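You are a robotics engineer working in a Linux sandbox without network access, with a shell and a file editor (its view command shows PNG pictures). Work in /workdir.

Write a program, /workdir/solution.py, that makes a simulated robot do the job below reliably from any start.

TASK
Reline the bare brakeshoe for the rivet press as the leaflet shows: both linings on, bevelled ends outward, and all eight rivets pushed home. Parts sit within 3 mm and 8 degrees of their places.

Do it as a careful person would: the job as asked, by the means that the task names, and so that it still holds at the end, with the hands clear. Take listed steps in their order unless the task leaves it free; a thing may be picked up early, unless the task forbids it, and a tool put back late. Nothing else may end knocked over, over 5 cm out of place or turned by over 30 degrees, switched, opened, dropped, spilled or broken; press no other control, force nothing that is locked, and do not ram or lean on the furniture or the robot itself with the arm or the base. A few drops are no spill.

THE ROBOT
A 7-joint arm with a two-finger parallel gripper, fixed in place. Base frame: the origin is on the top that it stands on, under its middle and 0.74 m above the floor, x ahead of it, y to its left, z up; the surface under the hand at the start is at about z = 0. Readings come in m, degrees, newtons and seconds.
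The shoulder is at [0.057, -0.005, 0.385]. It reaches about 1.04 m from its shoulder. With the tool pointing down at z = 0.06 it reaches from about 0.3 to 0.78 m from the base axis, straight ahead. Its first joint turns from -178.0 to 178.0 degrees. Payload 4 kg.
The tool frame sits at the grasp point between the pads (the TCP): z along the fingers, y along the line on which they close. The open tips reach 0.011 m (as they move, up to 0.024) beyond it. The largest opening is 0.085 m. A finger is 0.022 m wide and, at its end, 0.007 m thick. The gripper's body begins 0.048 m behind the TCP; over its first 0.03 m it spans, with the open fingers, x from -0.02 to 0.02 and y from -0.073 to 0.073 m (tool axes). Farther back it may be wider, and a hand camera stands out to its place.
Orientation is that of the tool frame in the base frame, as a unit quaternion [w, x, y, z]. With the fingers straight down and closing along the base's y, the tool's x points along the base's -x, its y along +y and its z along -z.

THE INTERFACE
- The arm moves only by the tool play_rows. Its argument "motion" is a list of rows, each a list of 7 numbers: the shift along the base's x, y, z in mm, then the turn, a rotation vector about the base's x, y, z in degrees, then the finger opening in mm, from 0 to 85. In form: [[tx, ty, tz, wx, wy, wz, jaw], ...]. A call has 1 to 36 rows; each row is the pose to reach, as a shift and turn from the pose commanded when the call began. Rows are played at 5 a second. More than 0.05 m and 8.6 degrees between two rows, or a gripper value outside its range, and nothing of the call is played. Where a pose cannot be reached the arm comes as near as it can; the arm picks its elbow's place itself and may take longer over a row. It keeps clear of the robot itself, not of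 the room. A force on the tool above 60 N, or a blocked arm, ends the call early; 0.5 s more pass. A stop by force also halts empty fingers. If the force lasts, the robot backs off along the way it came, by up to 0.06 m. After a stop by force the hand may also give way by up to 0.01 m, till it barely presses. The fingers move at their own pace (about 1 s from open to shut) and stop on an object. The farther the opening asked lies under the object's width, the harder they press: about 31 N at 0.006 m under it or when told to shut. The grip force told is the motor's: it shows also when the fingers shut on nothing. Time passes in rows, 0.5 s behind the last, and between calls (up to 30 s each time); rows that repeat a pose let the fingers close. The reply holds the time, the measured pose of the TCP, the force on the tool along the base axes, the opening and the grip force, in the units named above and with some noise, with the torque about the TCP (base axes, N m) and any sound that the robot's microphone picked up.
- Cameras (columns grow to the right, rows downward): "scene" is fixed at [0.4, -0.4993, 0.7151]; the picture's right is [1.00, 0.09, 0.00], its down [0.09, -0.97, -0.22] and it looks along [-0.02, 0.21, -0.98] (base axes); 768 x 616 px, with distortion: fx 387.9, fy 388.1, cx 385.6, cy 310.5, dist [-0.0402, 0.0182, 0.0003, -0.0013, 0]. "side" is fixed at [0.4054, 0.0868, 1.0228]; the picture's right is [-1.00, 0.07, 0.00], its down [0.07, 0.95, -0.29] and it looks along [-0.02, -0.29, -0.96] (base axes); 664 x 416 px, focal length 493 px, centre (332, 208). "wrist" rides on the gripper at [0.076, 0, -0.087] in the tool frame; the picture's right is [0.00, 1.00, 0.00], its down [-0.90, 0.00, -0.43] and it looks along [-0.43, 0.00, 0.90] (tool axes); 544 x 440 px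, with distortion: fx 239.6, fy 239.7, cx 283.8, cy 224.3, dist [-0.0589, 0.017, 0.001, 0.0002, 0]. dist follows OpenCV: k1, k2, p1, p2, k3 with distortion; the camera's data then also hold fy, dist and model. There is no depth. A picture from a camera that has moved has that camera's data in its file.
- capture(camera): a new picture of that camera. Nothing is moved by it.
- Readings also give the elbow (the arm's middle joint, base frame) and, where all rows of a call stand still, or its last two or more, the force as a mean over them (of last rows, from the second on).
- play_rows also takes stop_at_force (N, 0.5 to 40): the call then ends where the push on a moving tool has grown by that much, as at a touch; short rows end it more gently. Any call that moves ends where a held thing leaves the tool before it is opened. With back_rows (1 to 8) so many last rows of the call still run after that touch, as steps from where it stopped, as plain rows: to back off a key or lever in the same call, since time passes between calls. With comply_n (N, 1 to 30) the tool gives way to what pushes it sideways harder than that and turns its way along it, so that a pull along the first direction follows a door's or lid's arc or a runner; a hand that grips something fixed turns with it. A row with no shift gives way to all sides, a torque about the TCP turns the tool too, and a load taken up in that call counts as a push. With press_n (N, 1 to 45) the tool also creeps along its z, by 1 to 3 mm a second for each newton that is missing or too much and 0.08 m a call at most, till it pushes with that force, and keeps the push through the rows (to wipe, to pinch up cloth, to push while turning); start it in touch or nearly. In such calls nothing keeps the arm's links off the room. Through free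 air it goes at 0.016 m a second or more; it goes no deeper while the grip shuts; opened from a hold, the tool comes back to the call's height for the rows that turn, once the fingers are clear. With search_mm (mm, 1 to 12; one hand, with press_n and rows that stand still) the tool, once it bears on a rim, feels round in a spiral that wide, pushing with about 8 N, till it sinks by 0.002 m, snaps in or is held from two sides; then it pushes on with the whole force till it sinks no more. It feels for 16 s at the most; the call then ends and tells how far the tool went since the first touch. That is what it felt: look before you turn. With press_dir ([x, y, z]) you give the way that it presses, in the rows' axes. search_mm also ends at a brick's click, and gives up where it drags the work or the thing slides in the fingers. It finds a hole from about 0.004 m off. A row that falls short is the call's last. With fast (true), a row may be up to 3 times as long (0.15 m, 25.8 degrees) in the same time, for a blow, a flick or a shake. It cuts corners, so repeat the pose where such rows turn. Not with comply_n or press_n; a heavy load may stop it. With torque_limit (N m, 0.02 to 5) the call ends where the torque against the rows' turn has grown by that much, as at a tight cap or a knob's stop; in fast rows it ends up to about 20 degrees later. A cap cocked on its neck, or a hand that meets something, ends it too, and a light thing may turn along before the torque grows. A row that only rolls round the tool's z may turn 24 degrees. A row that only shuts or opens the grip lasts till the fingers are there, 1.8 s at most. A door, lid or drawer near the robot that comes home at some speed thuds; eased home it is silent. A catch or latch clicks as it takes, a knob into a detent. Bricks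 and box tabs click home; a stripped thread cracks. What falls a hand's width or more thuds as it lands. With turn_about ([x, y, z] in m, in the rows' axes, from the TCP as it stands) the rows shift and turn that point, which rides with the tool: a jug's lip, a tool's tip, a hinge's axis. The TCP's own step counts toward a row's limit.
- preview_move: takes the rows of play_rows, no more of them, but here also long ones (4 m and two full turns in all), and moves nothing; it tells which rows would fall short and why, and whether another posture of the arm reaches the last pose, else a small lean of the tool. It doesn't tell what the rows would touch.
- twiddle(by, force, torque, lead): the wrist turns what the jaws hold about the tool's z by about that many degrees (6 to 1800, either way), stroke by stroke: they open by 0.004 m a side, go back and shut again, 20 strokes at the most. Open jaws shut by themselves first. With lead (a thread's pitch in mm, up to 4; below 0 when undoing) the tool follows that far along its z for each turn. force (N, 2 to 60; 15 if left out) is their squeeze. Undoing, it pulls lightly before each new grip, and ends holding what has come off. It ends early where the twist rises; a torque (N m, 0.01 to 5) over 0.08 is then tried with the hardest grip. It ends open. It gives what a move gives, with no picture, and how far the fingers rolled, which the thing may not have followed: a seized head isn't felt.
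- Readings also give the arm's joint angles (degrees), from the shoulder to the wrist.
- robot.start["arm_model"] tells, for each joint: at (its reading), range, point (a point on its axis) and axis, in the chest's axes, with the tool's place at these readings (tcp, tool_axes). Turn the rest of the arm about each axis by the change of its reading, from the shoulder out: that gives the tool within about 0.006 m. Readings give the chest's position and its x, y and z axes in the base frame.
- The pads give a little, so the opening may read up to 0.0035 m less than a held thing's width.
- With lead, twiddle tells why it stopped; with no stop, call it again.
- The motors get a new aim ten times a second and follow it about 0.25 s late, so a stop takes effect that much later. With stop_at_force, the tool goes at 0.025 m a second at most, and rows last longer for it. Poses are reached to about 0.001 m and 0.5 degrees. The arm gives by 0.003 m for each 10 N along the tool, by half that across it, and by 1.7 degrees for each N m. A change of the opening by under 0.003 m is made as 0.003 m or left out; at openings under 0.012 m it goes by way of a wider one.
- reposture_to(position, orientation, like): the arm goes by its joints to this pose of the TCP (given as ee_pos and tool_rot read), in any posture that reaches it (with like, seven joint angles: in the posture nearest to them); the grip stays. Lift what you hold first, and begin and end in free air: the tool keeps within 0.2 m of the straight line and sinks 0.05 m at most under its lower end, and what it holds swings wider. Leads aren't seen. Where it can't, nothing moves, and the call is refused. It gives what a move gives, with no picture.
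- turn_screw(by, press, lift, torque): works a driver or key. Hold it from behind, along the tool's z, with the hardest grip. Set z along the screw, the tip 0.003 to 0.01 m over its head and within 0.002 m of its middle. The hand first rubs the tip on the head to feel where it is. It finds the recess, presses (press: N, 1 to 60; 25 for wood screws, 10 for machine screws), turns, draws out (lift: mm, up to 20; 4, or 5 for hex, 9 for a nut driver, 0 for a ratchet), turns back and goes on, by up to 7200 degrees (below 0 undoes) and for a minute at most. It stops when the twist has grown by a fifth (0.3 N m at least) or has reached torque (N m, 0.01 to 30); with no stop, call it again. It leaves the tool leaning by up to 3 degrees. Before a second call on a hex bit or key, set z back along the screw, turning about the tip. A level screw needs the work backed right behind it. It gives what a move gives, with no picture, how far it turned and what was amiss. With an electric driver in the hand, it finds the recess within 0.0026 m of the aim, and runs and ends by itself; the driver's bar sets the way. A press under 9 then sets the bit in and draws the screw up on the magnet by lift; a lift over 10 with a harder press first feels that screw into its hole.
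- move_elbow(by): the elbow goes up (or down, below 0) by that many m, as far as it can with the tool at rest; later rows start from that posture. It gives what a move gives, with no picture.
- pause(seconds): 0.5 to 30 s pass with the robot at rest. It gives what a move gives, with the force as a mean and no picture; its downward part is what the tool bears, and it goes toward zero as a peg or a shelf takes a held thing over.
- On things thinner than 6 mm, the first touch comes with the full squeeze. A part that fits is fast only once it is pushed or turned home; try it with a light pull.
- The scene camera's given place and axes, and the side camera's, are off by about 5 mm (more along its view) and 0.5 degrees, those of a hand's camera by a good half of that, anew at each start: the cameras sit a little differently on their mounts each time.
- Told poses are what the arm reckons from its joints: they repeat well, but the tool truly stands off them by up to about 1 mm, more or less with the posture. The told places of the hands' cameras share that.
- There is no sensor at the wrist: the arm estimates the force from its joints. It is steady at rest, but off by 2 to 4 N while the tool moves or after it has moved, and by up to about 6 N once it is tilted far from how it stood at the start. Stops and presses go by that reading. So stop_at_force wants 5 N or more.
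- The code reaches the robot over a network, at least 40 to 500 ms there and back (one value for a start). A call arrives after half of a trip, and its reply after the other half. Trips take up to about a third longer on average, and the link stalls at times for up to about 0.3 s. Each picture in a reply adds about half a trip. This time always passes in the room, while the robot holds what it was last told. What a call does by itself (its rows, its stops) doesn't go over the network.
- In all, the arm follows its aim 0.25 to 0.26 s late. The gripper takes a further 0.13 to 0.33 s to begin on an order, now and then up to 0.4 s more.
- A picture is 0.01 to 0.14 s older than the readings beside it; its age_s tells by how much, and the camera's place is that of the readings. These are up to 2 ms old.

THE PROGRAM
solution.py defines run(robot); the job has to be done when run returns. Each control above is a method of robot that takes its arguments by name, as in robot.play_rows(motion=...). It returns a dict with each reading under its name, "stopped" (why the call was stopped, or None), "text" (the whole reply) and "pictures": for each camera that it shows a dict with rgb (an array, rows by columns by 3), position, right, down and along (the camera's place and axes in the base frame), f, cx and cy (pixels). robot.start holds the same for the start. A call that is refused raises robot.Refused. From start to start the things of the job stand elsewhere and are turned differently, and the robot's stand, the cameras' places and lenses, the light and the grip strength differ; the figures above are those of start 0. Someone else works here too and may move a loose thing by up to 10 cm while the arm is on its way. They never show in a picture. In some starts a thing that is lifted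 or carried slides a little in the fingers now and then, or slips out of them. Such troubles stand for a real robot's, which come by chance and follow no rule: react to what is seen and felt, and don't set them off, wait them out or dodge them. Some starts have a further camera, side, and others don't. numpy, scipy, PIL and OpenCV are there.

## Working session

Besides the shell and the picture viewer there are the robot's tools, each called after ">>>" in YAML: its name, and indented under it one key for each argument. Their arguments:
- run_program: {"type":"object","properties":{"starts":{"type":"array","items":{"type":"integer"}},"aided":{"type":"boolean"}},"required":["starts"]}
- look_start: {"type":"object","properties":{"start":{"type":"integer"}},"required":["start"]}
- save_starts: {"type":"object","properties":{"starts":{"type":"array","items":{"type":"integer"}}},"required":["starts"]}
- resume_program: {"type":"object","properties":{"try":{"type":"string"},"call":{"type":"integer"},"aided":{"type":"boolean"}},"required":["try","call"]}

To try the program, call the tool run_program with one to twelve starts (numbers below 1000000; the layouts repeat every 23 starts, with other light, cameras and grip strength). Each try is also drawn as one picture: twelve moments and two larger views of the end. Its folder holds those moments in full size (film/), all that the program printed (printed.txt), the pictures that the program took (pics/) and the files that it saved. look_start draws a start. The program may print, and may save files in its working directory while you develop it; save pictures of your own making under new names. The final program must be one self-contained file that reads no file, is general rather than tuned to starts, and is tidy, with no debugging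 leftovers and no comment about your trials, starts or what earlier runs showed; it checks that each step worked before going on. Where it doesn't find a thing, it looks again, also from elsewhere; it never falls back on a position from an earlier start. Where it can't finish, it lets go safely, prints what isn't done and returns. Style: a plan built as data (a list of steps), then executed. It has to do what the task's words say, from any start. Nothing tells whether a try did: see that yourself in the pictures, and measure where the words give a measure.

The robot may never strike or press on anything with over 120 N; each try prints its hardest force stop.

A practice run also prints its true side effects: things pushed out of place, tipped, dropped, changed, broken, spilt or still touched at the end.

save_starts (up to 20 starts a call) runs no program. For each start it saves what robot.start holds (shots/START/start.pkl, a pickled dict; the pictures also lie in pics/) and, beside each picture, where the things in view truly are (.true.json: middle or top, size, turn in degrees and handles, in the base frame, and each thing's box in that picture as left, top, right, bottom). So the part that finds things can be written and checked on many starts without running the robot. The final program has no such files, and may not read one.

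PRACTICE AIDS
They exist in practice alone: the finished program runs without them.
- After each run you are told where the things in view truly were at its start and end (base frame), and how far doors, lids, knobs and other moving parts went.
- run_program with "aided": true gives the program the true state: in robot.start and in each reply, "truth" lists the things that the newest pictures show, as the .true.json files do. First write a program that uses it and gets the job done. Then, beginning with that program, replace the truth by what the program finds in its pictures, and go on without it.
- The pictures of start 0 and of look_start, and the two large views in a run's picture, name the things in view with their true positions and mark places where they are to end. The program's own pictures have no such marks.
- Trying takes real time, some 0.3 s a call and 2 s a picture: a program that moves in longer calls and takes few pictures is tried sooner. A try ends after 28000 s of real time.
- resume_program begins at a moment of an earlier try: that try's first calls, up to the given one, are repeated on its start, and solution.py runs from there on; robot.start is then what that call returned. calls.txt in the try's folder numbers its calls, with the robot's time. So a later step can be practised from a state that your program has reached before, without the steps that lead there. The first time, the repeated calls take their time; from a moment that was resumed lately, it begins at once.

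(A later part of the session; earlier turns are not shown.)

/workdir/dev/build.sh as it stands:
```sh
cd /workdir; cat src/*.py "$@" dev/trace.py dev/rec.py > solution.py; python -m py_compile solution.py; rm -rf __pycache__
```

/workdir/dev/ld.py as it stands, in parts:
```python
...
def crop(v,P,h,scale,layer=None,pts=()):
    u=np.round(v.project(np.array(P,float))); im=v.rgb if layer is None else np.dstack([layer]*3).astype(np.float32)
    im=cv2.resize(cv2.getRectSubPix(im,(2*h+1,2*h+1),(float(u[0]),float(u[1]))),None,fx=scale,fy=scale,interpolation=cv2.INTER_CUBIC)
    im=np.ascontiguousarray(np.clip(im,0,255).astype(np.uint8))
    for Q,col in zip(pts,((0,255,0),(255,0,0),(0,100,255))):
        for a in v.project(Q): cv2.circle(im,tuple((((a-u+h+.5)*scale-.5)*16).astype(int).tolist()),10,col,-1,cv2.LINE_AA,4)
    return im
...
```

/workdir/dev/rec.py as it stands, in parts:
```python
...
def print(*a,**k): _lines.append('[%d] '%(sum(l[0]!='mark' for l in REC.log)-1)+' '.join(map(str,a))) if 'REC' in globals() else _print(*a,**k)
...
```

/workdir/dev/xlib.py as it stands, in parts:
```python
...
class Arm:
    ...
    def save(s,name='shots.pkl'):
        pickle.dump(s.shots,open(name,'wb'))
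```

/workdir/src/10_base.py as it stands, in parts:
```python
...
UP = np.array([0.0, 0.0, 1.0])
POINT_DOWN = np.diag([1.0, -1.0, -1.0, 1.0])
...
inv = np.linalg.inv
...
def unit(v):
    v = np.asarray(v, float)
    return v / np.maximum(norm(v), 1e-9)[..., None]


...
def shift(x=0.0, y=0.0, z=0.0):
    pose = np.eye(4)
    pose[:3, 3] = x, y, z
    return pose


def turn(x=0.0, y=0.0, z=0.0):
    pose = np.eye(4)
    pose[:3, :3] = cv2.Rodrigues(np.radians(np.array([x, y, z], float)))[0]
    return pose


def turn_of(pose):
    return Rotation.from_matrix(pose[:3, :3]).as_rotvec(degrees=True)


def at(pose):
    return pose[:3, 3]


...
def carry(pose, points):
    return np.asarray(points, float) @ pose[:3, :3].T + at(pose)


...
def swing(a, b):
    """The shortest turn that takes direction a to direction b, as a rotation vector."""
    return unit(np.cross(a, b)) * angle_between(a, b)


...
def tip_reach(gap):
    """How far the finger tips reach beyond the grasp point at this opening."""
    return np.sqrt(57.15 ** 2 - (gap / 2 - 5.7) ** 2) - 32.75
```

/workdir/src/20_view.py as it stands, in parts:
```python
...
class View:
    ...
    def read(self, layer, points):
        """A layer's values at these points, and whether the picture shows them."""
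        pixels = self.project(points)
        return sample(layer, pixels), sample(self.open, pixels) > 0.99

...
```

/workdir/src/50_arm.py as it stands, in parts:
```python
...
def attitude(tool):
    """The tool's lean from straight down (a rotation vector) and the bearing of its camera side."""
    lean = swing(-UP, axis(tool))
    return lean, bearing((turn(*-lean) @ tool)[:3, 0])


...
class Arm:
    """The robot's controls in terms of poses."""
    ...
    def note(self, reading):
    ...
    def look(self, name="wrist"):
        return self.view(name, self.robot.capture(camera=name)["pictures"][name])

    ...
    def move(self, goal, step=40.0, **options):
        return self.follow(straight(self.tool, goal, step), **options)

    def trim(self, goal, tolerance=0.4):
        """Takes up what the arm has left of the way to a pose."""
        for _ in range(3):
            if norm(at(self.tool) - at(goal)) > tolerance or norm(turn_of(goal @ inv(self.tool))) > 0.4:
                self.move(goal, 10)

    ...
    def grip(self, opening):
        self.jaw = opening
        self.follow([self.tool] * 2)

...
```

```bash
cd /workdir && ls runs | tail -8 && ls runs/008* | head -30 && ls start0/pics && cat runs/008*0/notes.txt 2>/dev/null | head -70
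```

```text
007_start10
007_start12
007_start19
007_start21
007_start4
007_start7
008_start0
008_start3
runs/008_start0:
calls.txt
film
film.png
log.pkl
notes.txt
pics
printed.txt
solution.py

runs/008_start3:
calls.txt
film
film.png
log.pkl
notes.txt
pics
printed.txt
solution.py
000_scene.json
000_scene.png
000_side.json
000_side.png
000_wrist.json
000_wrist.png
[3] find_shoe>fit_edges [ 2.8  0.3 -5.6] [-0.1 -0.2 -0. ] sup 0.87
[15] find_shoe>calibrate (array([ 380.9, -264.6,   -0.1]), '[ 1.6  1.9 -5.1] [-0.1 -0.3 -0.1]', '0.92')
[27] run>survey l[264 -35  35] r[350  -5  34] r[327 156  33] r[297 127  33] r[287  62  34]
[39] run>survey l[264 -35  35] r[350  -5  34] r[327 156  33] r[297 127  33] r[287  62  34] l[-235 -106   30] r[-290   79   35] r[-250  152   34] r[-256  123   34] r[-294  123   34]
[39] fetch>choose lining at [-234.8 -106.2   30. ] tilt 6 cost 0.8 lam -0 w56 stop None j [ -13.   63.    0.   73.    0.   47. -116.]
[42] pick_up>fit_edges [-0.5 -0.5 -0.4] [-0.1  0.2  0. ] sup 0.92
[44] pick_up>move True off [-0.6  0.3 -0.3] [-0.2 -0.5  0.1] F [-0.3 -0.9  1. ]
[48] pick_up>grip 44 gap 56.0
[49] pick_up>move True off [ 0.8 -0.2  0.1] [ 0. -0. -0.] F [ 0.3  0.6 -3.7]
[52] inspect_load>fit_edges [ 1.4  0.4 -0.1] [-0.2 -0.6 -0.2] sup 0.85
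[52] shoe_in>fit_edges [ 0.4 -0.1 -0.8] [-0.  -0.1 -0. ] sup 0.34
[56] lay_lining>touch True left 8.5
[57] let_go>grip 67 gap 67.3
[64] lay_lining>fit_lining [-0.4 -0.1  2. ] [-0.1 -0.4  0.1] sup 0.93 lead 0.10
[64] shoe_in>fit_edges [-0.3 -0.1 -0.1] [0.  0.1 0. ] sup 0.72
[64] fetch>choose rivet at [-255.9  123.1   33.8] tilt 1 cost 0.9 lam -0 w12 stop None j [-34.  74.   0.  42.   0.  63. -50.]
[67] pick_up>fit_rivet [ 0.9  0.  -0. ] [ 0. -0. -0.] gain 275 sup 0.93
[71] pick_up>move True off [0.4 0.6 0.8] [ 0.3 -0.1  0. ] F [ 0.8 -0.2  0.8]
[74] pick_up>grip 0 gap 12.5
[75] pick_up>move True off [-0.6  0.4  1.3] [-0.2 -0.1 -0. ] F [-0.9 -0.9 -1.5]
[79] inspect_load>fit_rivet [-1.9  0.5 -0. ] [ 0.6 -6.8  0. ] gain 325 sup 0.78
[82] inspect_load>fit_rivet [ 0.6 -0.8 -0. ] [ 0.2 -0.6  0. ] gain 338 sup 0.80
[82] set_rivet>fit_edges [-0.1  0.2  1.2] [-0.1 -0.2 -0. ] sup 0.90
[86] set_rivet>move False off [ 1.1  0.2 -6.4] [-0.3 -0.1  0.1] F [0.2 0.6 0.3]
[88] let_go>grip 23 gap 22.7
[90] fetch>choose rivet at [-289.7   79.4   35.2] tilt 1 cost 1.8 lam -0 w12 stop None j [-30.  76.   0.  38.   0.  65. -90.]
[93] pick_up>fit_rivet [ 0.2  0.  -0. ] [ 0. -0.  0.] gain 269 sup 0.89
[97] pick_up>move True off [-0.1  0.5 -0.2] [-0.2  0.4  0.3] F [-0.4  0.2 -0.2]
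[101] pick_up>grip 0 gap 12.5
[102] pick_up>move True off [-0.2 -0.2  0.9] [-0.2  0.   0. ] F [ 0.   0.  -1.8]
[105] inspect_load>fit_rivet [-2.2  0.5 -0. ] [ 0.  -6.8  0. ] gain 315 sup 0.44
[107] inspect_load>fit_rivet [-0. -0. -0.] [0.5 0.  0. ] gain 348 sup 0.58
[107] set_rivet>fit_edges [1.3 0.2 0.8] [-0.  -0.1 -0. ] sup 0.88
[111] set_rivet>move False off [ 0.6  0.  -7. ] [-0.2  0.  -0. ] F [ 0.3  1.1 -0.2]
[113] let_go>grip 23 gap 22.7
[115] fetch>choose rivet at [-249.8  152.3   33.6] tilt 1 cost 1.3 lam 8 w12 stop None j [ -39.   75.    0.   41.    0.   62. -104.]
[118] pick_up>fit_rivet [ 0.6  0.  -0. ] [ 0. -0. -0.] gain 303 sup 0.94
[122] pick_up>move True off [ 1.2 -0.2  0.6] [-0.1  0.2  0.2] F [ 0.2 -0.9  0.9]
[126] pick_up>grip 0 gap 12.0
[127] pick_up>move True off [-0.3  0.3  0.4] [-0.   0.1  0. ] F [-0.7  0.5 -0.3]
[130] inspect_load>fit_rivet [-0.1 -0.1 -0. ] [ 0.3 -1.7 -0. ] gain 392 sup 0.65
[130] set_rivet>fit_edges [ 0.5 -0.3  0.4] [ 0.   0.3 -0.2] sup 0.93
[134] set_rivet>move True off [ 0.1  0.5 -0. ] [ 0.3 -0.3  0.1] F [1.3 1.1 0.8]
[136] let_go>grip 23 gap 22.7
[138] fetch>choose rivet at [-293.8  123.2   34.3] tilt 1 cost 2.7 lam 16 w12 stop None j [-25.  76.   0.  41.   0.  59. 109.]
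[139]   !! preview_move None None ['would fall short: row 14, 15, 16, 17 (row 14: joint 7 at its end (1 is at the shoulder); short by 0.004 m and 72.0 degrees; another posture of the arm reaches the last pose)']
[141] travel>unwind [-32.  62.   1.  23.  -1.  95. 117.]
[143] pick_up>fit_rivet [-0.1  0.2 -0. ] [-0. -0. -0.] gain 352 sup 1.01
[147] pick_up>move True off [ 0.5 -0.2  0.7] [-0.2 -0.2 -0.1] F [ 0.4 -0.9 -0.1]
[151] pick_up>grip 0 gap 12.5
[152] pick_up>move True off [-0.  -0.6 -0.1] [-0. -0. -0.] F [-0.5 -0.3 -0.6]
[153]   !! preview_move None None ['would fall short: row 14, 15, 16 (row 14: joint 7 at its end (1 is at the shoulder); short by 0.003 m and 70.0 degrees; another posture of the arm reaches the last pose)']
[155] travel>unwind [-28.  32.   3.  82.  -2.  65. -93.]
[157] inspect_load>fit_rivet [ 1.7 -0.7 -0. ] [-0.8  0.9 -0. ] gain 420 sup 0.90
[157] set_rivet>fit_edges [ 0.2 -1.   1. ] [-0.1  0.1 -0.3] sup 0.85
[161] set_rivet>move True off [-1.1  0.5 -0.5] [ 0.1  0.2 -0.1] F [2.3 0.5 0.9]
[163] let_go>grip 23 gap 22.7
[165] fetch>choose lining at [264.2 -34.6  34.7] tilt 1 cost 1.8 lam 18 w56 stop None j [-56.  50.   0. 138.   0.  15.  56.]
[168] pick_up>fit_edges [-0.5 -0.4 -0. ] [ 0.6  0.2 -0. ] sup 0.94
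[172] pick_up>move True off [-0.4 -1.   0.2] [ 0.   0.1 -0.3] F [ 1.4  0.1 -1.6]
[176] pick_up>grip 44 gap 56.0
[177] pick_up>move True off [-0.  -0.1 -0.4] [ 0. -0. -0.] F [ 0.4  0.4 -4.2]
[180] inspect_load>fit_edges [ 0.2 -0.5 -0.2] [-0.  -0.2 -0.4] sup 0.92
[180] shoe_in>fit_edges [0. 0. 0.] [-0. -0.  0.] sup 0.00
[185] lay_lining>touch True left 7.6
[186] let_go>grip 67 gap 67.3
[193] lay_lining>fit_lining [0.3 0.3 0.9] [-0.   0.1  0. ] sup 0.95 lead 0.12
[193] shoe_in>fit_edges [-0.3 -0.4 -0. ] [ 0.  -0.   0.1] sup 0.63
[193] fetch>choose rivet at [327.2 156.4  33.1] tilt 0 cost 0.8 lam -0 w12 stop None j [-90.  49.   0. 112.   0.  19. -90.]
[194]   !! preview_move None None ['would fall short: row 14, 15, 16, 17 (row 14: joint 7 at its end (1 is at the shoulder); short by 0.003 m and 59.0 degrees; another posture of the arm reaches the last pose)']
```

View /workdir/start0/pics/000_wrist.png

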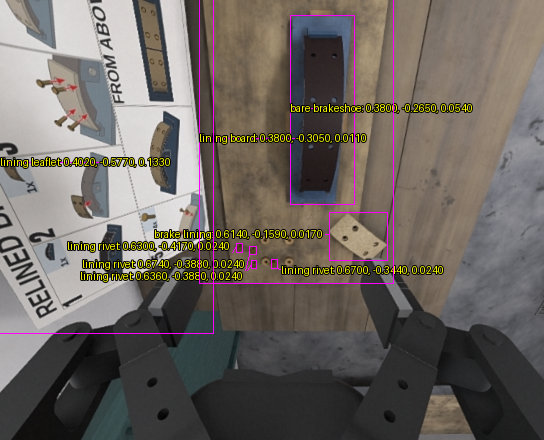

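View /workdir/runs/008_start0/film.png

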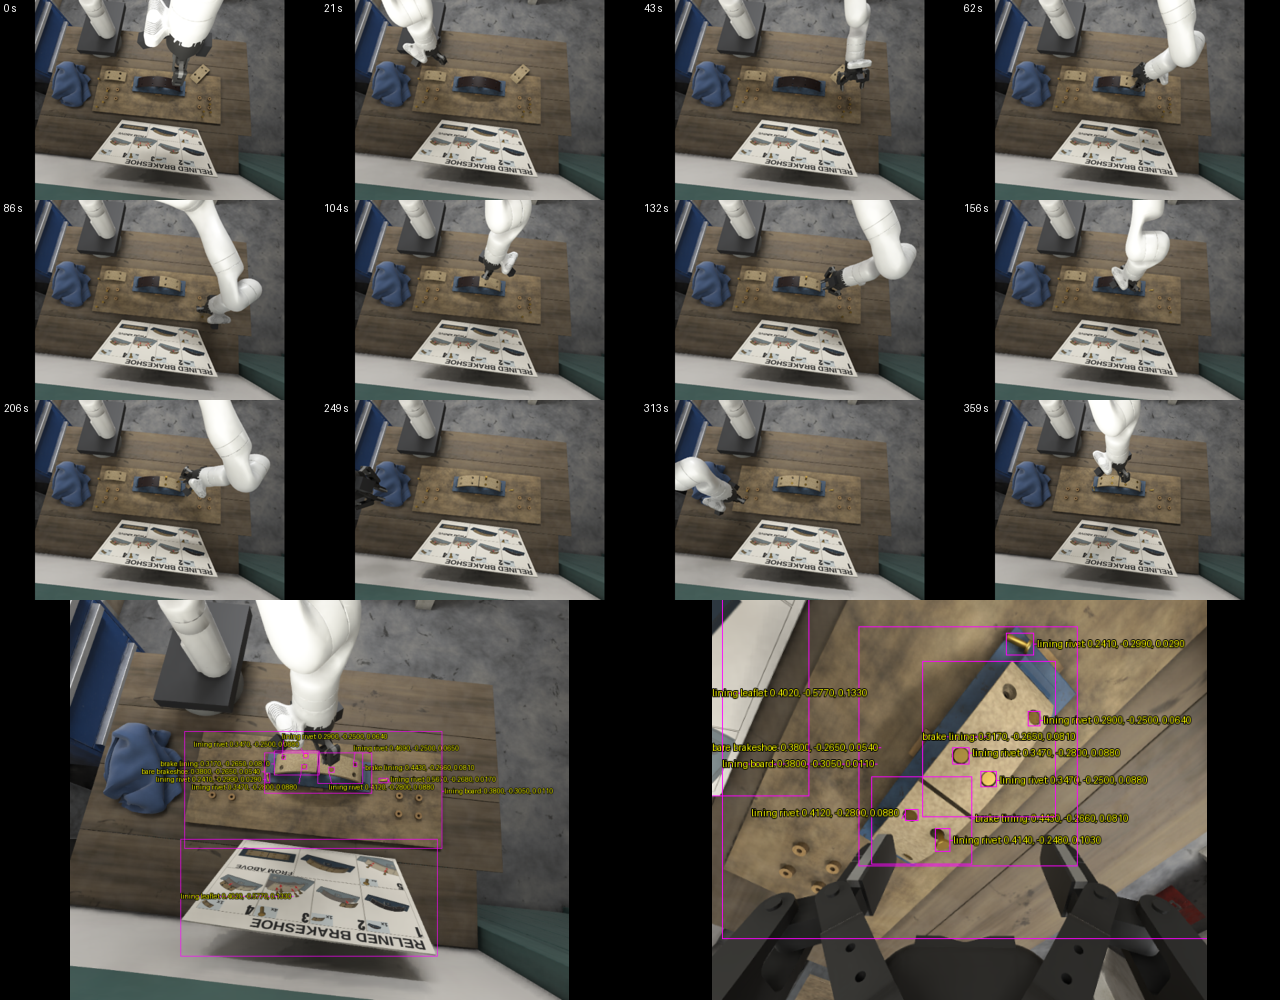

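```bash
cd /workdir && ls view | head -40; cat runs/008_start0/printed.txt | head -40; tail -5 runs/008_start0/calls.txt; ls runs/008_start0/film
```

```text
a.png
leaf.png
m_scene0.png
m_scene1.png
m_wrist0.png
m_wrist1.png
285 356.2 s play_rows
286 356.4 s capture
287 356.6 s preview_move
288 359.2 s play_rows
289 359.3 s capture
00_0s.png
01_21s.png
02_43s.png
03_62s.png
04_86s.png
05_104s.png
06_132s.png
07_156s.png
08_206s.png
09_249s.png
10_313s.png
11_359s.png
```

View /workdir/view/leaf.png

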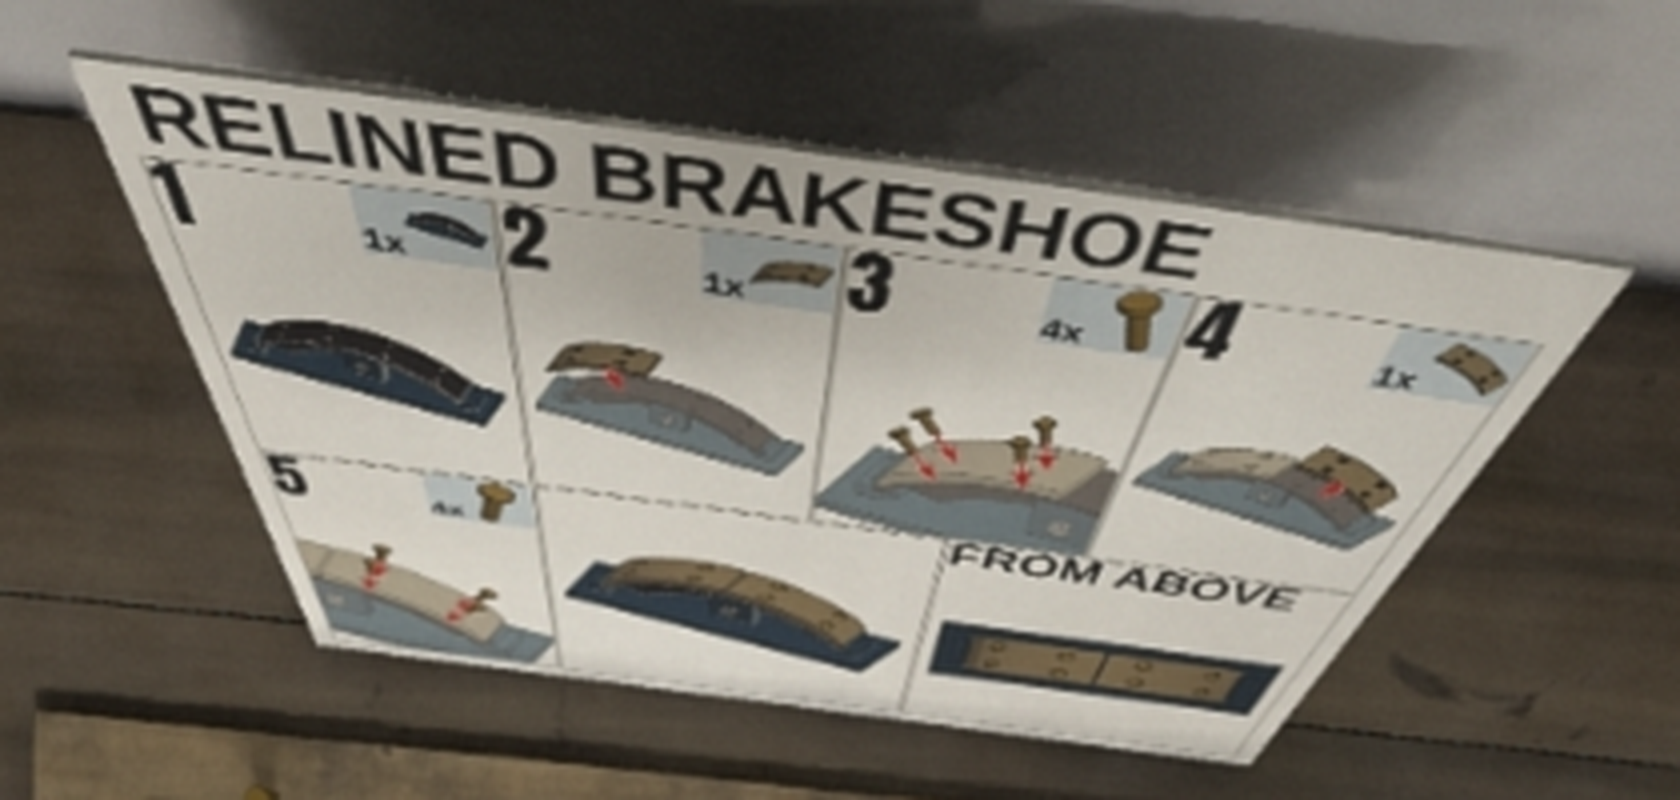

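```bash
cd /workdir && cat > dev/e4.py <<'EOF'

def run(robot):
    arm=Arm(robot)
    def rivets():
        robot.capture(camera='side'); return [(np.array(t['centre'])*1000) for t in REC.truth if 'rivet' in t['name'] and t['centre'][2]>0.05]
    R=rivets(); print(R)
    c=np.array([380.,-265,-70])
    r=min(R,key=lambda r:abs(r[2]-88))
    n=unit((r-c)*(1,0,1)); top=r+11.5*n
    base=shift(*top)@turn(*swing(UP,n))@turn(z=attitude(arm.tool)[1])@POINT_DOWN
    corner=np.array([-11,7,tip_reach(0)]); d=unit([-0.45,0.45,0.77])
    tool=base@turn(*swing(d,UP))@shift(*-corner)
    arm.move(shift(z=30)@arm.tool); arm.grip(0)
    arm.move(shift(*n*30)@tool); arm.trim(shift(*n*5)@tool)
    arm.look()
    arm.move(shift(*n*-5)@tool,1,stop_at_force=5); print('touch',(carry(arm.tool,corner)-top)@n,arm.force)
    for F in (5,10,18,26,32):
        r_=robot.play_rows(motion=[[0,0,0,0,0,0,0]]*8,press_n=F,press_dir=list(-n)); arm.note(r_)
        print(F,'%.2f'%((carry(arm.tool,corner)-top)@n),carry(arm.tool,corner)-top,arm.force,r_['text'][-150:].replace('\n','|') if 'sound' in r_['text'] else '',rivets())
    arm.look()
    arm.move(shift(*n*30)@arm.tool,5); print(rivets()); arm.look()
EOF
sh dev/build.sh dev/e4.py
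```

```text
(no output)
```

>>> resume_program:
  try: "008_start0"
  call: 165
  aided: true

```text
start 0: the program ran to its end; ended at 232 s after 23 calls; force stops 0; side effects: none; picture: runs/009_start0/film.png
truly, at the start (base frame, m): brake lining middle [0.614, -0.159, 0.017], turned -129.0 degrees; lining rivet middle [0.674, -0.388, 0.024], turned 78.0 degrees; lining rivet middle [0.67, -0.344, 0.024], turned 144.0 degrees; lining rivet middle [0.636, -0.388, 0.024], turned 35.0 degrees; lining rivet middle [0.63, -0.417, 0.024], turned -113.0 degrees; brake lining middle [0.116, -0.23, 0.023], turned 180.0 degrees; lining rivet middle [0.083, -0.392, 0.024], turned -156.0 degrees; lining rivet middle [0.053, -0.421, 0.024], turned -154.0 degrees; lining rivet middle [0.03, -0.26, 0.024], turned -104.0 degrees; lining rivet middle [0.093, -0.327, 0.024], turned 99.0 degrees; bare brakeshoe middle [0.38, -0.265, 0.054], turned 180.0 degrees; lining board middle [0.38, -0.305, 0.011], turned 180.0 degrees; lining leaflet middle [0.402, -0.577, 0.133], turned 179.0 degrees
truly, at the end (base frame, m): brake lining middle [0.443, -0.266, 0.081], turned 0.0 degrees; lining rivet middle [0.469, -0.251, 0.065], turned -119.0 degrees; lining rivet middle [0.567, -0.268, 0.017], turned -85.0 degrees; lining rivet middle [0.412, -0.281, 0.088], turned -102.0 degrees; brake lining middle [0.116, -0.23, 0.023], turned 180.0 degrees; lining rivet middle [0.083, -0.392, 0.024], turned -156.0 degrees; lining rivet middle [0.053, -0.421, 0.024], turned -154.0 degrees; lining rivet middle [0.03, -0.26, 0.024], turned -104.0 degrees; lining rivet middle [0.093, -0.327, 0.024], turned 99.0 degrees; bare brakeshoe middle [0.38, -0.265, 0.054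], turned 180.0 degrees; lining board middle [0.38, -0.305, 0.011], turned 180.0 degrees; lining leaflet middle [0.402, -0.577, 0.133], turned 179.0 degrees
```

```bash
cd /workdir && cat runs/009_start0/notes.txt; ls runs/009_start0/pics | tail -12; python - <<'EOF'
from PIL import Image
import glob
fs=sorted(glob.glob('runs/009_start0/pics/*wrist.png'))[-3:]
M=Image.new('RGB',(3*600,600))
for i,f in enumerate(fs): M.paste(Image.open(f).crop((164,130,404,370)).resize((600,600),Image.BICUBIC),(600*i,0))
import os
os.remove('view/a.png'); M.save('view/a.png')
EOF
```

```text
[1] [array([ 476., -250.,   75.]), array([ 414., -248.,  103.]), array([ 412., -280.,   88.])]
[2] run>move True off [0.3 0.1 0.2] [0. 0. 0.] F [ 0.3  0.3 -3.2]
[3] run>grip 0 gap 0.0
[4] run>move True off [-0.6 -0.1  0.8] [ 0.1 -0.2  0. ] F [-0.3 -1.1 -0.2]
[9] run>move False off [ 1.  -1.9 -2.7] [-0.2 -0.4  0. ] F [-0.6 -0.6  1. ]
[9] touch -1.6420152931721483 [-0.6 -0.6  1. ]
[11] 5 -2.32 [ 0.3  0.5 -2.4] [ 0.2 -0.7  5.3]  [array([ 469., -250.,   65.]), array([ 414., -248.,  103.]), array([ 412., -280.,   88.])]
[13] 10 -2.71 [ 0.3  0.5 -2.8] [ 0.1 -0.2  9.7]  [array([ 469., -250.,   65.]), array([ 414., -248.,  103.]), array([ 412., -280.,   88.])]
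[15] 18 -3.11 [ 0.2  0.4 -3.2] [ 0.7  0.7 18.9]  [array([ 469., -250.,   65.]), array([ 414., -248.,  103.]), array([ 412., -281.,   88.])]
[17] 26 -3.19 [ 0.2  0.3 -3.3] [ 0.   1.7 26.1]  [array([ 469., -251.,   65.]), array([ 414., -248.,  103.]), array([ 412., -281.,   88.])]
[19] 32 -3.35 [ 0.3  0.2 -3.5] [ 0.1  2.5 33.5]  [array([ 469., -251.,   65.]), array([ 414., -248.,  103.]), array([ 412., -281.,   88.])]
[21] run>move False off [-5.7  6.7 10.5] [-0.9 -0.2 -0.7] F [-0.8  0.  -2.1]
[22] [array([ 469., -251.,   65.]), array([ 414., -248.,  103.]), array([ 412., -281.,   88.])]
210_side.json
210_side.png
212_side.json
212_side.png
214_side.json
214_side.png
215_wrist.json
215_wrist.png
218_side.json
218_side.png
219_wrist.json
219_wrist.png
```

View /workdir/view/a.png

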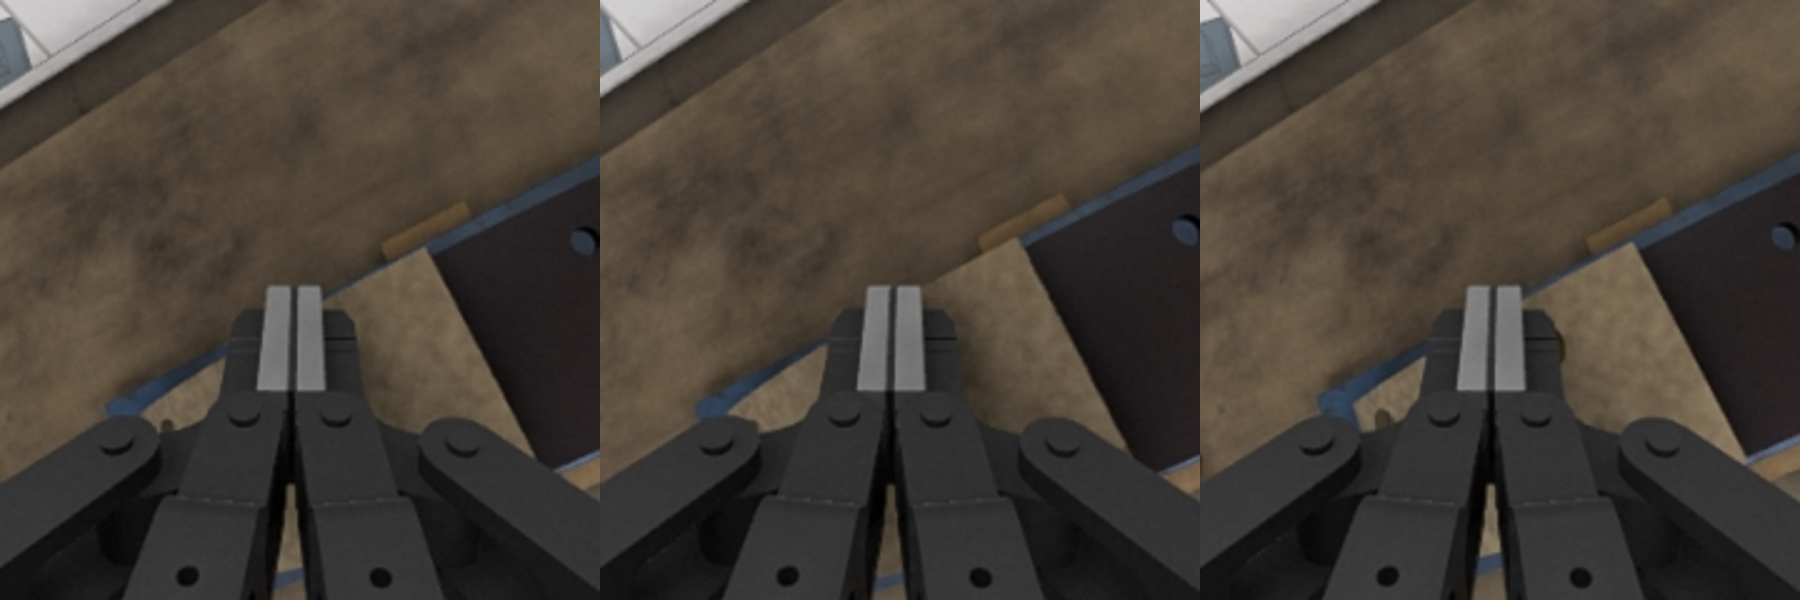

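```bash
cd /workdir && cat > dev/e5.py <<'EOF'

def run(robot):
    arm=Arm(robot); p0=at(arm.tool).copy(); cmd=np.zeros(3)
    def go(d,n=2,hold=0,**k):
        nonlocal cmd
        d=np.array(d,float); cmd=cmd+d
        arm.note(robot.play_rows(motion=[[*(d*min(i+1,n)/n),0,0,0,23] for i in range(n+hold)],**k)); print(d,n,hold,k,np.array2string(at(arm.tool)-p0-cmd,precision=2),arm.force)
    go((0,0,60))
    for i in range(3): go((0,0,-15)); go((0,0,15))
    for i in range(5): go((0,0,-6))
    go((0,0,30))
    for i in range(5): go((0,0,-6),3,stop_at_force=7)
    go((0,0,30))
    for i in range(4): go((0,0,-6),2,6)
    for i in range(6): go((0.5,0,0),1)
    for i in range(6): go((-0.5,0,0),1)
EOF
sh dev/build.sh dev/e5.py
```

```text
(no output)
```

>>> resume_program:
  try: "008_start0"
  call: 165

```text
start 0: the program ran to its end; ended at 245 s after 35 calls; force stops 0; side effects: none; picture: runs/010_start0/film.png
truly, at the start (base frame, m): brake lining middle [0.614, -0.159, 0.017], turned -129.0 degrees; lining rivet middle [0.674, -0.388, 0.024], turned 78.0 degrees; lining rivet middle [0.67, -0.344, 0.024], turned 144.0 degrees; lining rivet middle [0.636, -0.388, 0.024], turned 35.0 degrees; lining rivet middle [0.63, -0.417, 0.024], turned -113.0 degrees; brake lining middle [0.116, -0.23, 0.023], turned 180.0 degrees; lining rivet middle [0.083, -0.392, 0.024], turned -156.0 degrees; lining rivet middle [0.053, -0.421, 0.024], turned -154.0 degrees; lining rivet middle [0.03, -0.26, 0.024], turned -104.0 degrees; lining rivet middle [0.093, -0.327, 0.024], turned 99.0 degrees; bare brakeshoe middle [0.38, -0.265, 0.054], turned 180.0 degrees; lining board middle [0.38, -0.305, 0.011], turned 180.0 degrees; lining leaflet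 middle [0.402, -0.577, 0.133], turned 179.0 degrees
truly, at the end (base frame, m): brake lining middle [0.443, -0.266, 0.081], turned 0.0 degrees; lining rivet middle [0.476, -0.25, 0.075], turned -123.0 degrees; lining rivet middle [0.567, -0.268, 0.017], turned -85.0 degrees; lining rivet middle [0.414, -0.248, 0.103], turned 61.0 degrees; lining rivet middle [0.412, -0.28, 0.088], turned -103.0 degrees; brake lining middle [0.116, -0.23, 0.023], turned -180.0 degrees; lining rivet middle [0.083, -0.392, 0.024], turned -156.0 degrees; lining rivet middle [0.053, -0.421, 0.024], turned -154.0 degrees; lining rivet middle [0.03, -0.26, 0.024], turned -104.0 degrees; lining rivet middle [0.093, -0.327, 0.024], turned 99.0 degrees; bare brakeshoe middle [0.38, -0.265, 0.054], turned 180.0 degrees; lining board middle [0.38, -0.305, 0.011], turned -180.0 degrees; lining leaflet middle [0.402, -0.577, 0.133], turned 179.0 degrees
```

```bash
cd /workdir && cat runs/010_start0/notes.txt
```

```text
[1] [ 0.  0. 60.] 2 0 {} [ 0.3 -0.2 -0.1] [-0.1  0.4 -3.2]
[2] [  0.   0. -15.] 2 0 {} [-0.2 -0.8 -0.5] [0.6 0.9 0.2]
[3] [ 0.  0. 15.] 2 0 {} [-0.1 -0.9 -0.3] [ 0.5  0.9 -2.4]
[4] [  0.   0. -15.] 2 0 {} [ 0.  -0.2 -0.1] [0.5 1.4 1.1]
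[5] [ 0.  0. 15.] 2 0 {} [ 0.3 -0.1 -0.3] [ 0.1  0.3 -2.4]
[6] [  0.   0. -15.] 2 0 {} [-0.1 -0.3 -0.3] [1.1 1.3 0.1]
[7] [ 0.  0. 15.] 2 0 {} [-0.1 -0.4 -0.1] [ 1.7  0.1 -2.9]
[8] [ 0.  0. -6.] 2 0 {} [ 0.2 -0.5 -1.1] [ 0.1  0.5 -0.4]
[9] [ 0.  0. -6.] 2 0 {} [-0.1 -0.5 -0.5] [-0.4  0.9 -0.2]
[10] [ 0.  0. -6.] 2 0 {} [-0.1 -0.4 -0.5] [ 0.5  0.2 -0.8]
[11] [ 0.  0. -6.] 2 0 {} [ 0.2 -0.4 -0.9] [-0.7  0.9 -0.2]
[12] [ 0.  0. -6.] 2 0 {} [-0.2 -0.2 -0.4] [0.7 0.4 0. ]
[13] [ 0.  0. 30.] 2 0 {} [ 0.6 -0.6 -0.2] [ 0.1  0.8 -1.8]
[14] [ 0.  0. -6.] 3 0 {'stop_at_force': 7} [ 0.  -0.5 -1.2] [0.3 0.6 0.3]
[15] [ 0.  0. -6.] 3 0 {'stop_at_force': 7} [ 0.3 -0.6 -0.6] [-0.4  0.4 -0.1]
[16] [ 0.  0. -6.] 3 0 {'stop_at_force': 7} [ 0.3 -0.9 -0.7] [ 0.7 -0.7 -0.5]
[17] [ 0.  0. -6.] 3 0 {'stop_at_force': 7} [ 0.7 -0.2 -0.2] [ 1.3 -0.3 -0.3]
[18] [ 0.  0. -6.] 3 0 {'stop_at_force': 7} [ 0.  -0.1 -0.2] [0.7 0.3 0.2]
[19] [ 0.  0. 30.] 2 0 {} [ 0.2  0.  -0.3] [ 1.3  0.7 -1.7]
[20] [ 0.  0. -6.] 2 6 {} [ 0.4 -0.8  0. ] [0.4 0.  0.2]
[21] [ 0.  0. -6.] 2 6 {} [ 0.4 -0.6 -0.4] [ 0.5  0.7 -0.9]
[22] [ 0.  0. -6.] 2 6 {} [ 0.3 -0.4 -0.3] [ 0.5  0.6 -0.1]
[23] [ 0.  0. -6.] 2 6 {} [-0.7 -0.7 -0.5] [ 0.2  0.5 -0.1]
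[24] [0.5 0.  0. ] 1 0 {} [ 0.3 -0.4 -0.6] [ 0.2  0.  -0.9]
[25] [0.5 0.  0. ] 1 0 {} [-0.3 -0.5 -0.7] [ 0.1  0.2 -0.8]
[26] [0.5 0.  0. ] 1 0 {} [ 0.3 -0.2 -0.4] [-0.7  0.7 -1.7]
[27] [0.5 0.  0. ] 1 0 {} [-0.3 -0.3 -0.5] [-0.7  0.6 -1.7]
[28] [0.5 0.  0. ] 1 0 {} [ 0.3 -0.2 -0.6] [-1.   0.5 -1.8]
[29] [0.5 0.  0. ] 1 0 {} [-0.3 -0.2 -0.6] [-0.9  0.7 -1.8]
[30] [-0.5  0.   0. ] 1 0 {} [ 0.3 -0.3 -0.5] [-0.9  0.6 -1.7]
[31] [-0.5  0.   0. ] 1 0 {} [ 0.7 -0.3 -0.6] [-1.   0.6 -1.7]
[32] [-0.5  0.   0. ] 1 0 {} [ 0.1 -0.4 -0.3] [-0.5  0.8 -1.7]
[33] [-0.5  0.   0. ] 1 0 {} [ 0.6 -0.4 -0.4] [-0.5  0.9 -1.6]
[34] [-0.5  0.   0. ] 1 0 {} [ 0.3 -0.3 -0.7] [ 0.5  1.3 -2. ]
[35] [-0.5  0.   0. ] 1 0 {} [-0.3  0.  -0.7] [ 0.1  1.6 -2.1]
```

```bash
cd /workdir && cat > dev/t7.py <<'EOF'
exec(open('/workdir/dev/ld.py').read())
log=pickle.load(open(sys.argv[1]+'/log.pkl','rb'))
def P(r):
    w,x,y,z=r['tool_rot']; T=shift(*np.array(r['ee_pos'])*1000); T[:3,:3]=Rotation.from_quat([x,y,z,w]).as_matrix(); return T
cs=[c for c in log if c[0]!='mark']; cmd=P(cs[0][2])
for n,(name,kw,r) in enumerate(cs):
    if name=='play_rows':
        row=kw['motion'][-1]; cmd=shift(*(at(cmd)+row[:3]))@turn(*row[3:6])@shift(*-at(cmd))@cmd
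        if int(sys.argv[2])<=n<=int(sys.argv[3]): print(n,len(kw['motion']),at(P(r))-at(cmd),turn_of(P(r)@inv(cmd)),bool(r['stopped']))
        if r['stopped']: cmd=P(r)
    if name=='reposture_to': cmd=P(r)
EOF
python dev/t7.py runs/008_start0 0 100
```

```text
2 8 [-0.31 -0.16 -0.15] [0.19 0.01 0.03] False
5 21 [-0.31  0.07  0.32] [ 0.04 -0.03 -0.03] False
8 16 [-0.3  -0.43 -0.12] [0.03 0.03 0.07] False
11 8 [0.07 0.28 0.03] [-0.28 -0.13  0.24] False
14 8 [-0.13  0.12 -0.15] [-0.04  0.01 -0.03] False
17 9 [-0.08  0.83 -0.17] [-0.1   0.02  0.22] False
20 7 [-0.38 -0.9  -0.15] [ 0.01  0.06 -0.09] False
23 7 [ 0.65 -0.01  0.27] [-0.2  -0.03 -0.04] False
26 8 [ 0.44 -0.09  0.55] [-0.03  0.24  0.04] False
29 17 [ 0.19 -0.07  0.2 ] [ 0.06 -0.01 -0.18] False
32 8 [-0.03 -0.23  0.04] [ 0.03 -0.    0.08] False
35 7 [ 0.03  0.18 -0.04] [-0.    0.21 -0.01] False
38 6 [ 0.29  0.82 -0.03] [-0.05 -0.02  0.38] False
41 10 [-0.33 -0.09  0.69] [ 0.01 -0.02  0.21] False
43 2 [-0.32 -0.31  0.24] [-0.16  0.13  0.09] False
44 3 [-0.18  0.34  0.49] [ 0.34 -0.03 -0.04] False
45 1 [ 0.06 -0.2   0.73] [ 0.23 -0.24 -0.14] False
46 1 [ 0.4  -0.65 -0.22] [ 0.12  0.06 -0.27] False
47 1 [0.23 0.31 0.42] [ 0.02 -0.13 -0.12] False
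48 2 [0.33 0.41 0.62] [ 0.02 -0.13 -0.12] False
49 3 [-0.03 -0.32  0.62] [ 0.02 -0.13 -0.12] False
51 20 [-0.    0.05  0.03] [ 0.02  0.27 -0.07] False
53 1 [0.3  0.04 0.46] [ 0.15 -0.02 -0.04] False
54 1 [0.5  0.13 0.49] [ 0.16 -0.3   0.01] False
55 6 [4.28 0.01 7.5 ] [ 0.18 -0.36  0.06] True
56 1 [-0.72 -0.11  0.07] [-0.    0.14  0.  ] False
57 2 [-0.62 -0.11  0.27] [-0.    0.14  0.  ] False
58 3 [-0.6   0.5   0.62] [-0.    0.14  0.  ] False
60 8 [-0.69  0.09  0.51] [-0.37  0.31  0.02] False
63 9 [-0.81  0.36  0.64] [-0.08  0.02 -0.25] False
66 17 [-0.72 -0.77  1.14] [ 0.12  0.19 -0.29] False
68 2 [-0.61 -0.22 -0.25] [ 0.12  0.28 -0.29] False
69 1 [-0.31 -0.47  0.37] [ 0.11  0.36 -0.29] False
70 1 [-0.3   0.49  0.68] [ 0.11  0.45 -0.29] False
71 3 [-0.8   0.02 -0.11] [ 0.21  0.14 -0.29] False
72 1 [-0.6  -0.25  0.3 ] [ 0.21  0.22 -0.29] False
73 1 [-0.4  -0.32  0.41] [ 0.2   0.31 -0.29] False
74 2 [-0.4  -0.32  0.51] [ 0.2   0.31 -0.29] False
75 3 [-0.83  0.22 -0.78] [ 0.27  0.56 -0.29] False
77 14 [-0.7   0.26 -0.19] [-0.16  0.27 -0.22] False
78 1 [-0.68  0.39  0.4 ] [-0.22  0.11 -0.32] False
80 4 [-0.18  0.82  1.01] [-0.08  0.21  0.08] False
81 1 [-0.99  0.75  0.31] [-0.06  0.26 -0.07] False
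83 2 [-0.26  0.    0.22] [-0.27  0.41 -0.18] False
84 1 [-0.72  0.25  0.33] [ 0.12  0.09 -0.2 ] False
85 1 [-0.19  0.3   0.64] [-0.09  0.25  0.13] False
86 6 [ 1.19 -0.09  6.95] [-0.3   0.4   0.02] True
88 2 [0. 0. 0.] [-0. -0. -0.] False
89 3 [-0.41  0.   -0.09] [-0. -0. -0.] False
92 15 [-0.63  0.4  -0.18] [-0.1  -0.09 -0.26] False
94 2 [-0.22  0.12  0.03] [-0.31 -0.24  0.16] False
95 1 [-0.22  0.13 -0.17] [ 0.09 -0.3   0.06] False
96 1 [ 0.08  0.04 -0.16] [-0.11 -0.45 -0.04] False
97 3 [-0.32  0.36  0.04] [-0.34 -0.09 -0.29] False
98 1 [ 0.39  1.08 -0.35] [ 0.   -0.05  0.12] False
99 1 [-0.    0.71 -0.35] [-0.2  -0.2   0.02] False
100 1 [-0.4   0.23 -0.34] [-0.4  -0.35 -0.08] False
```

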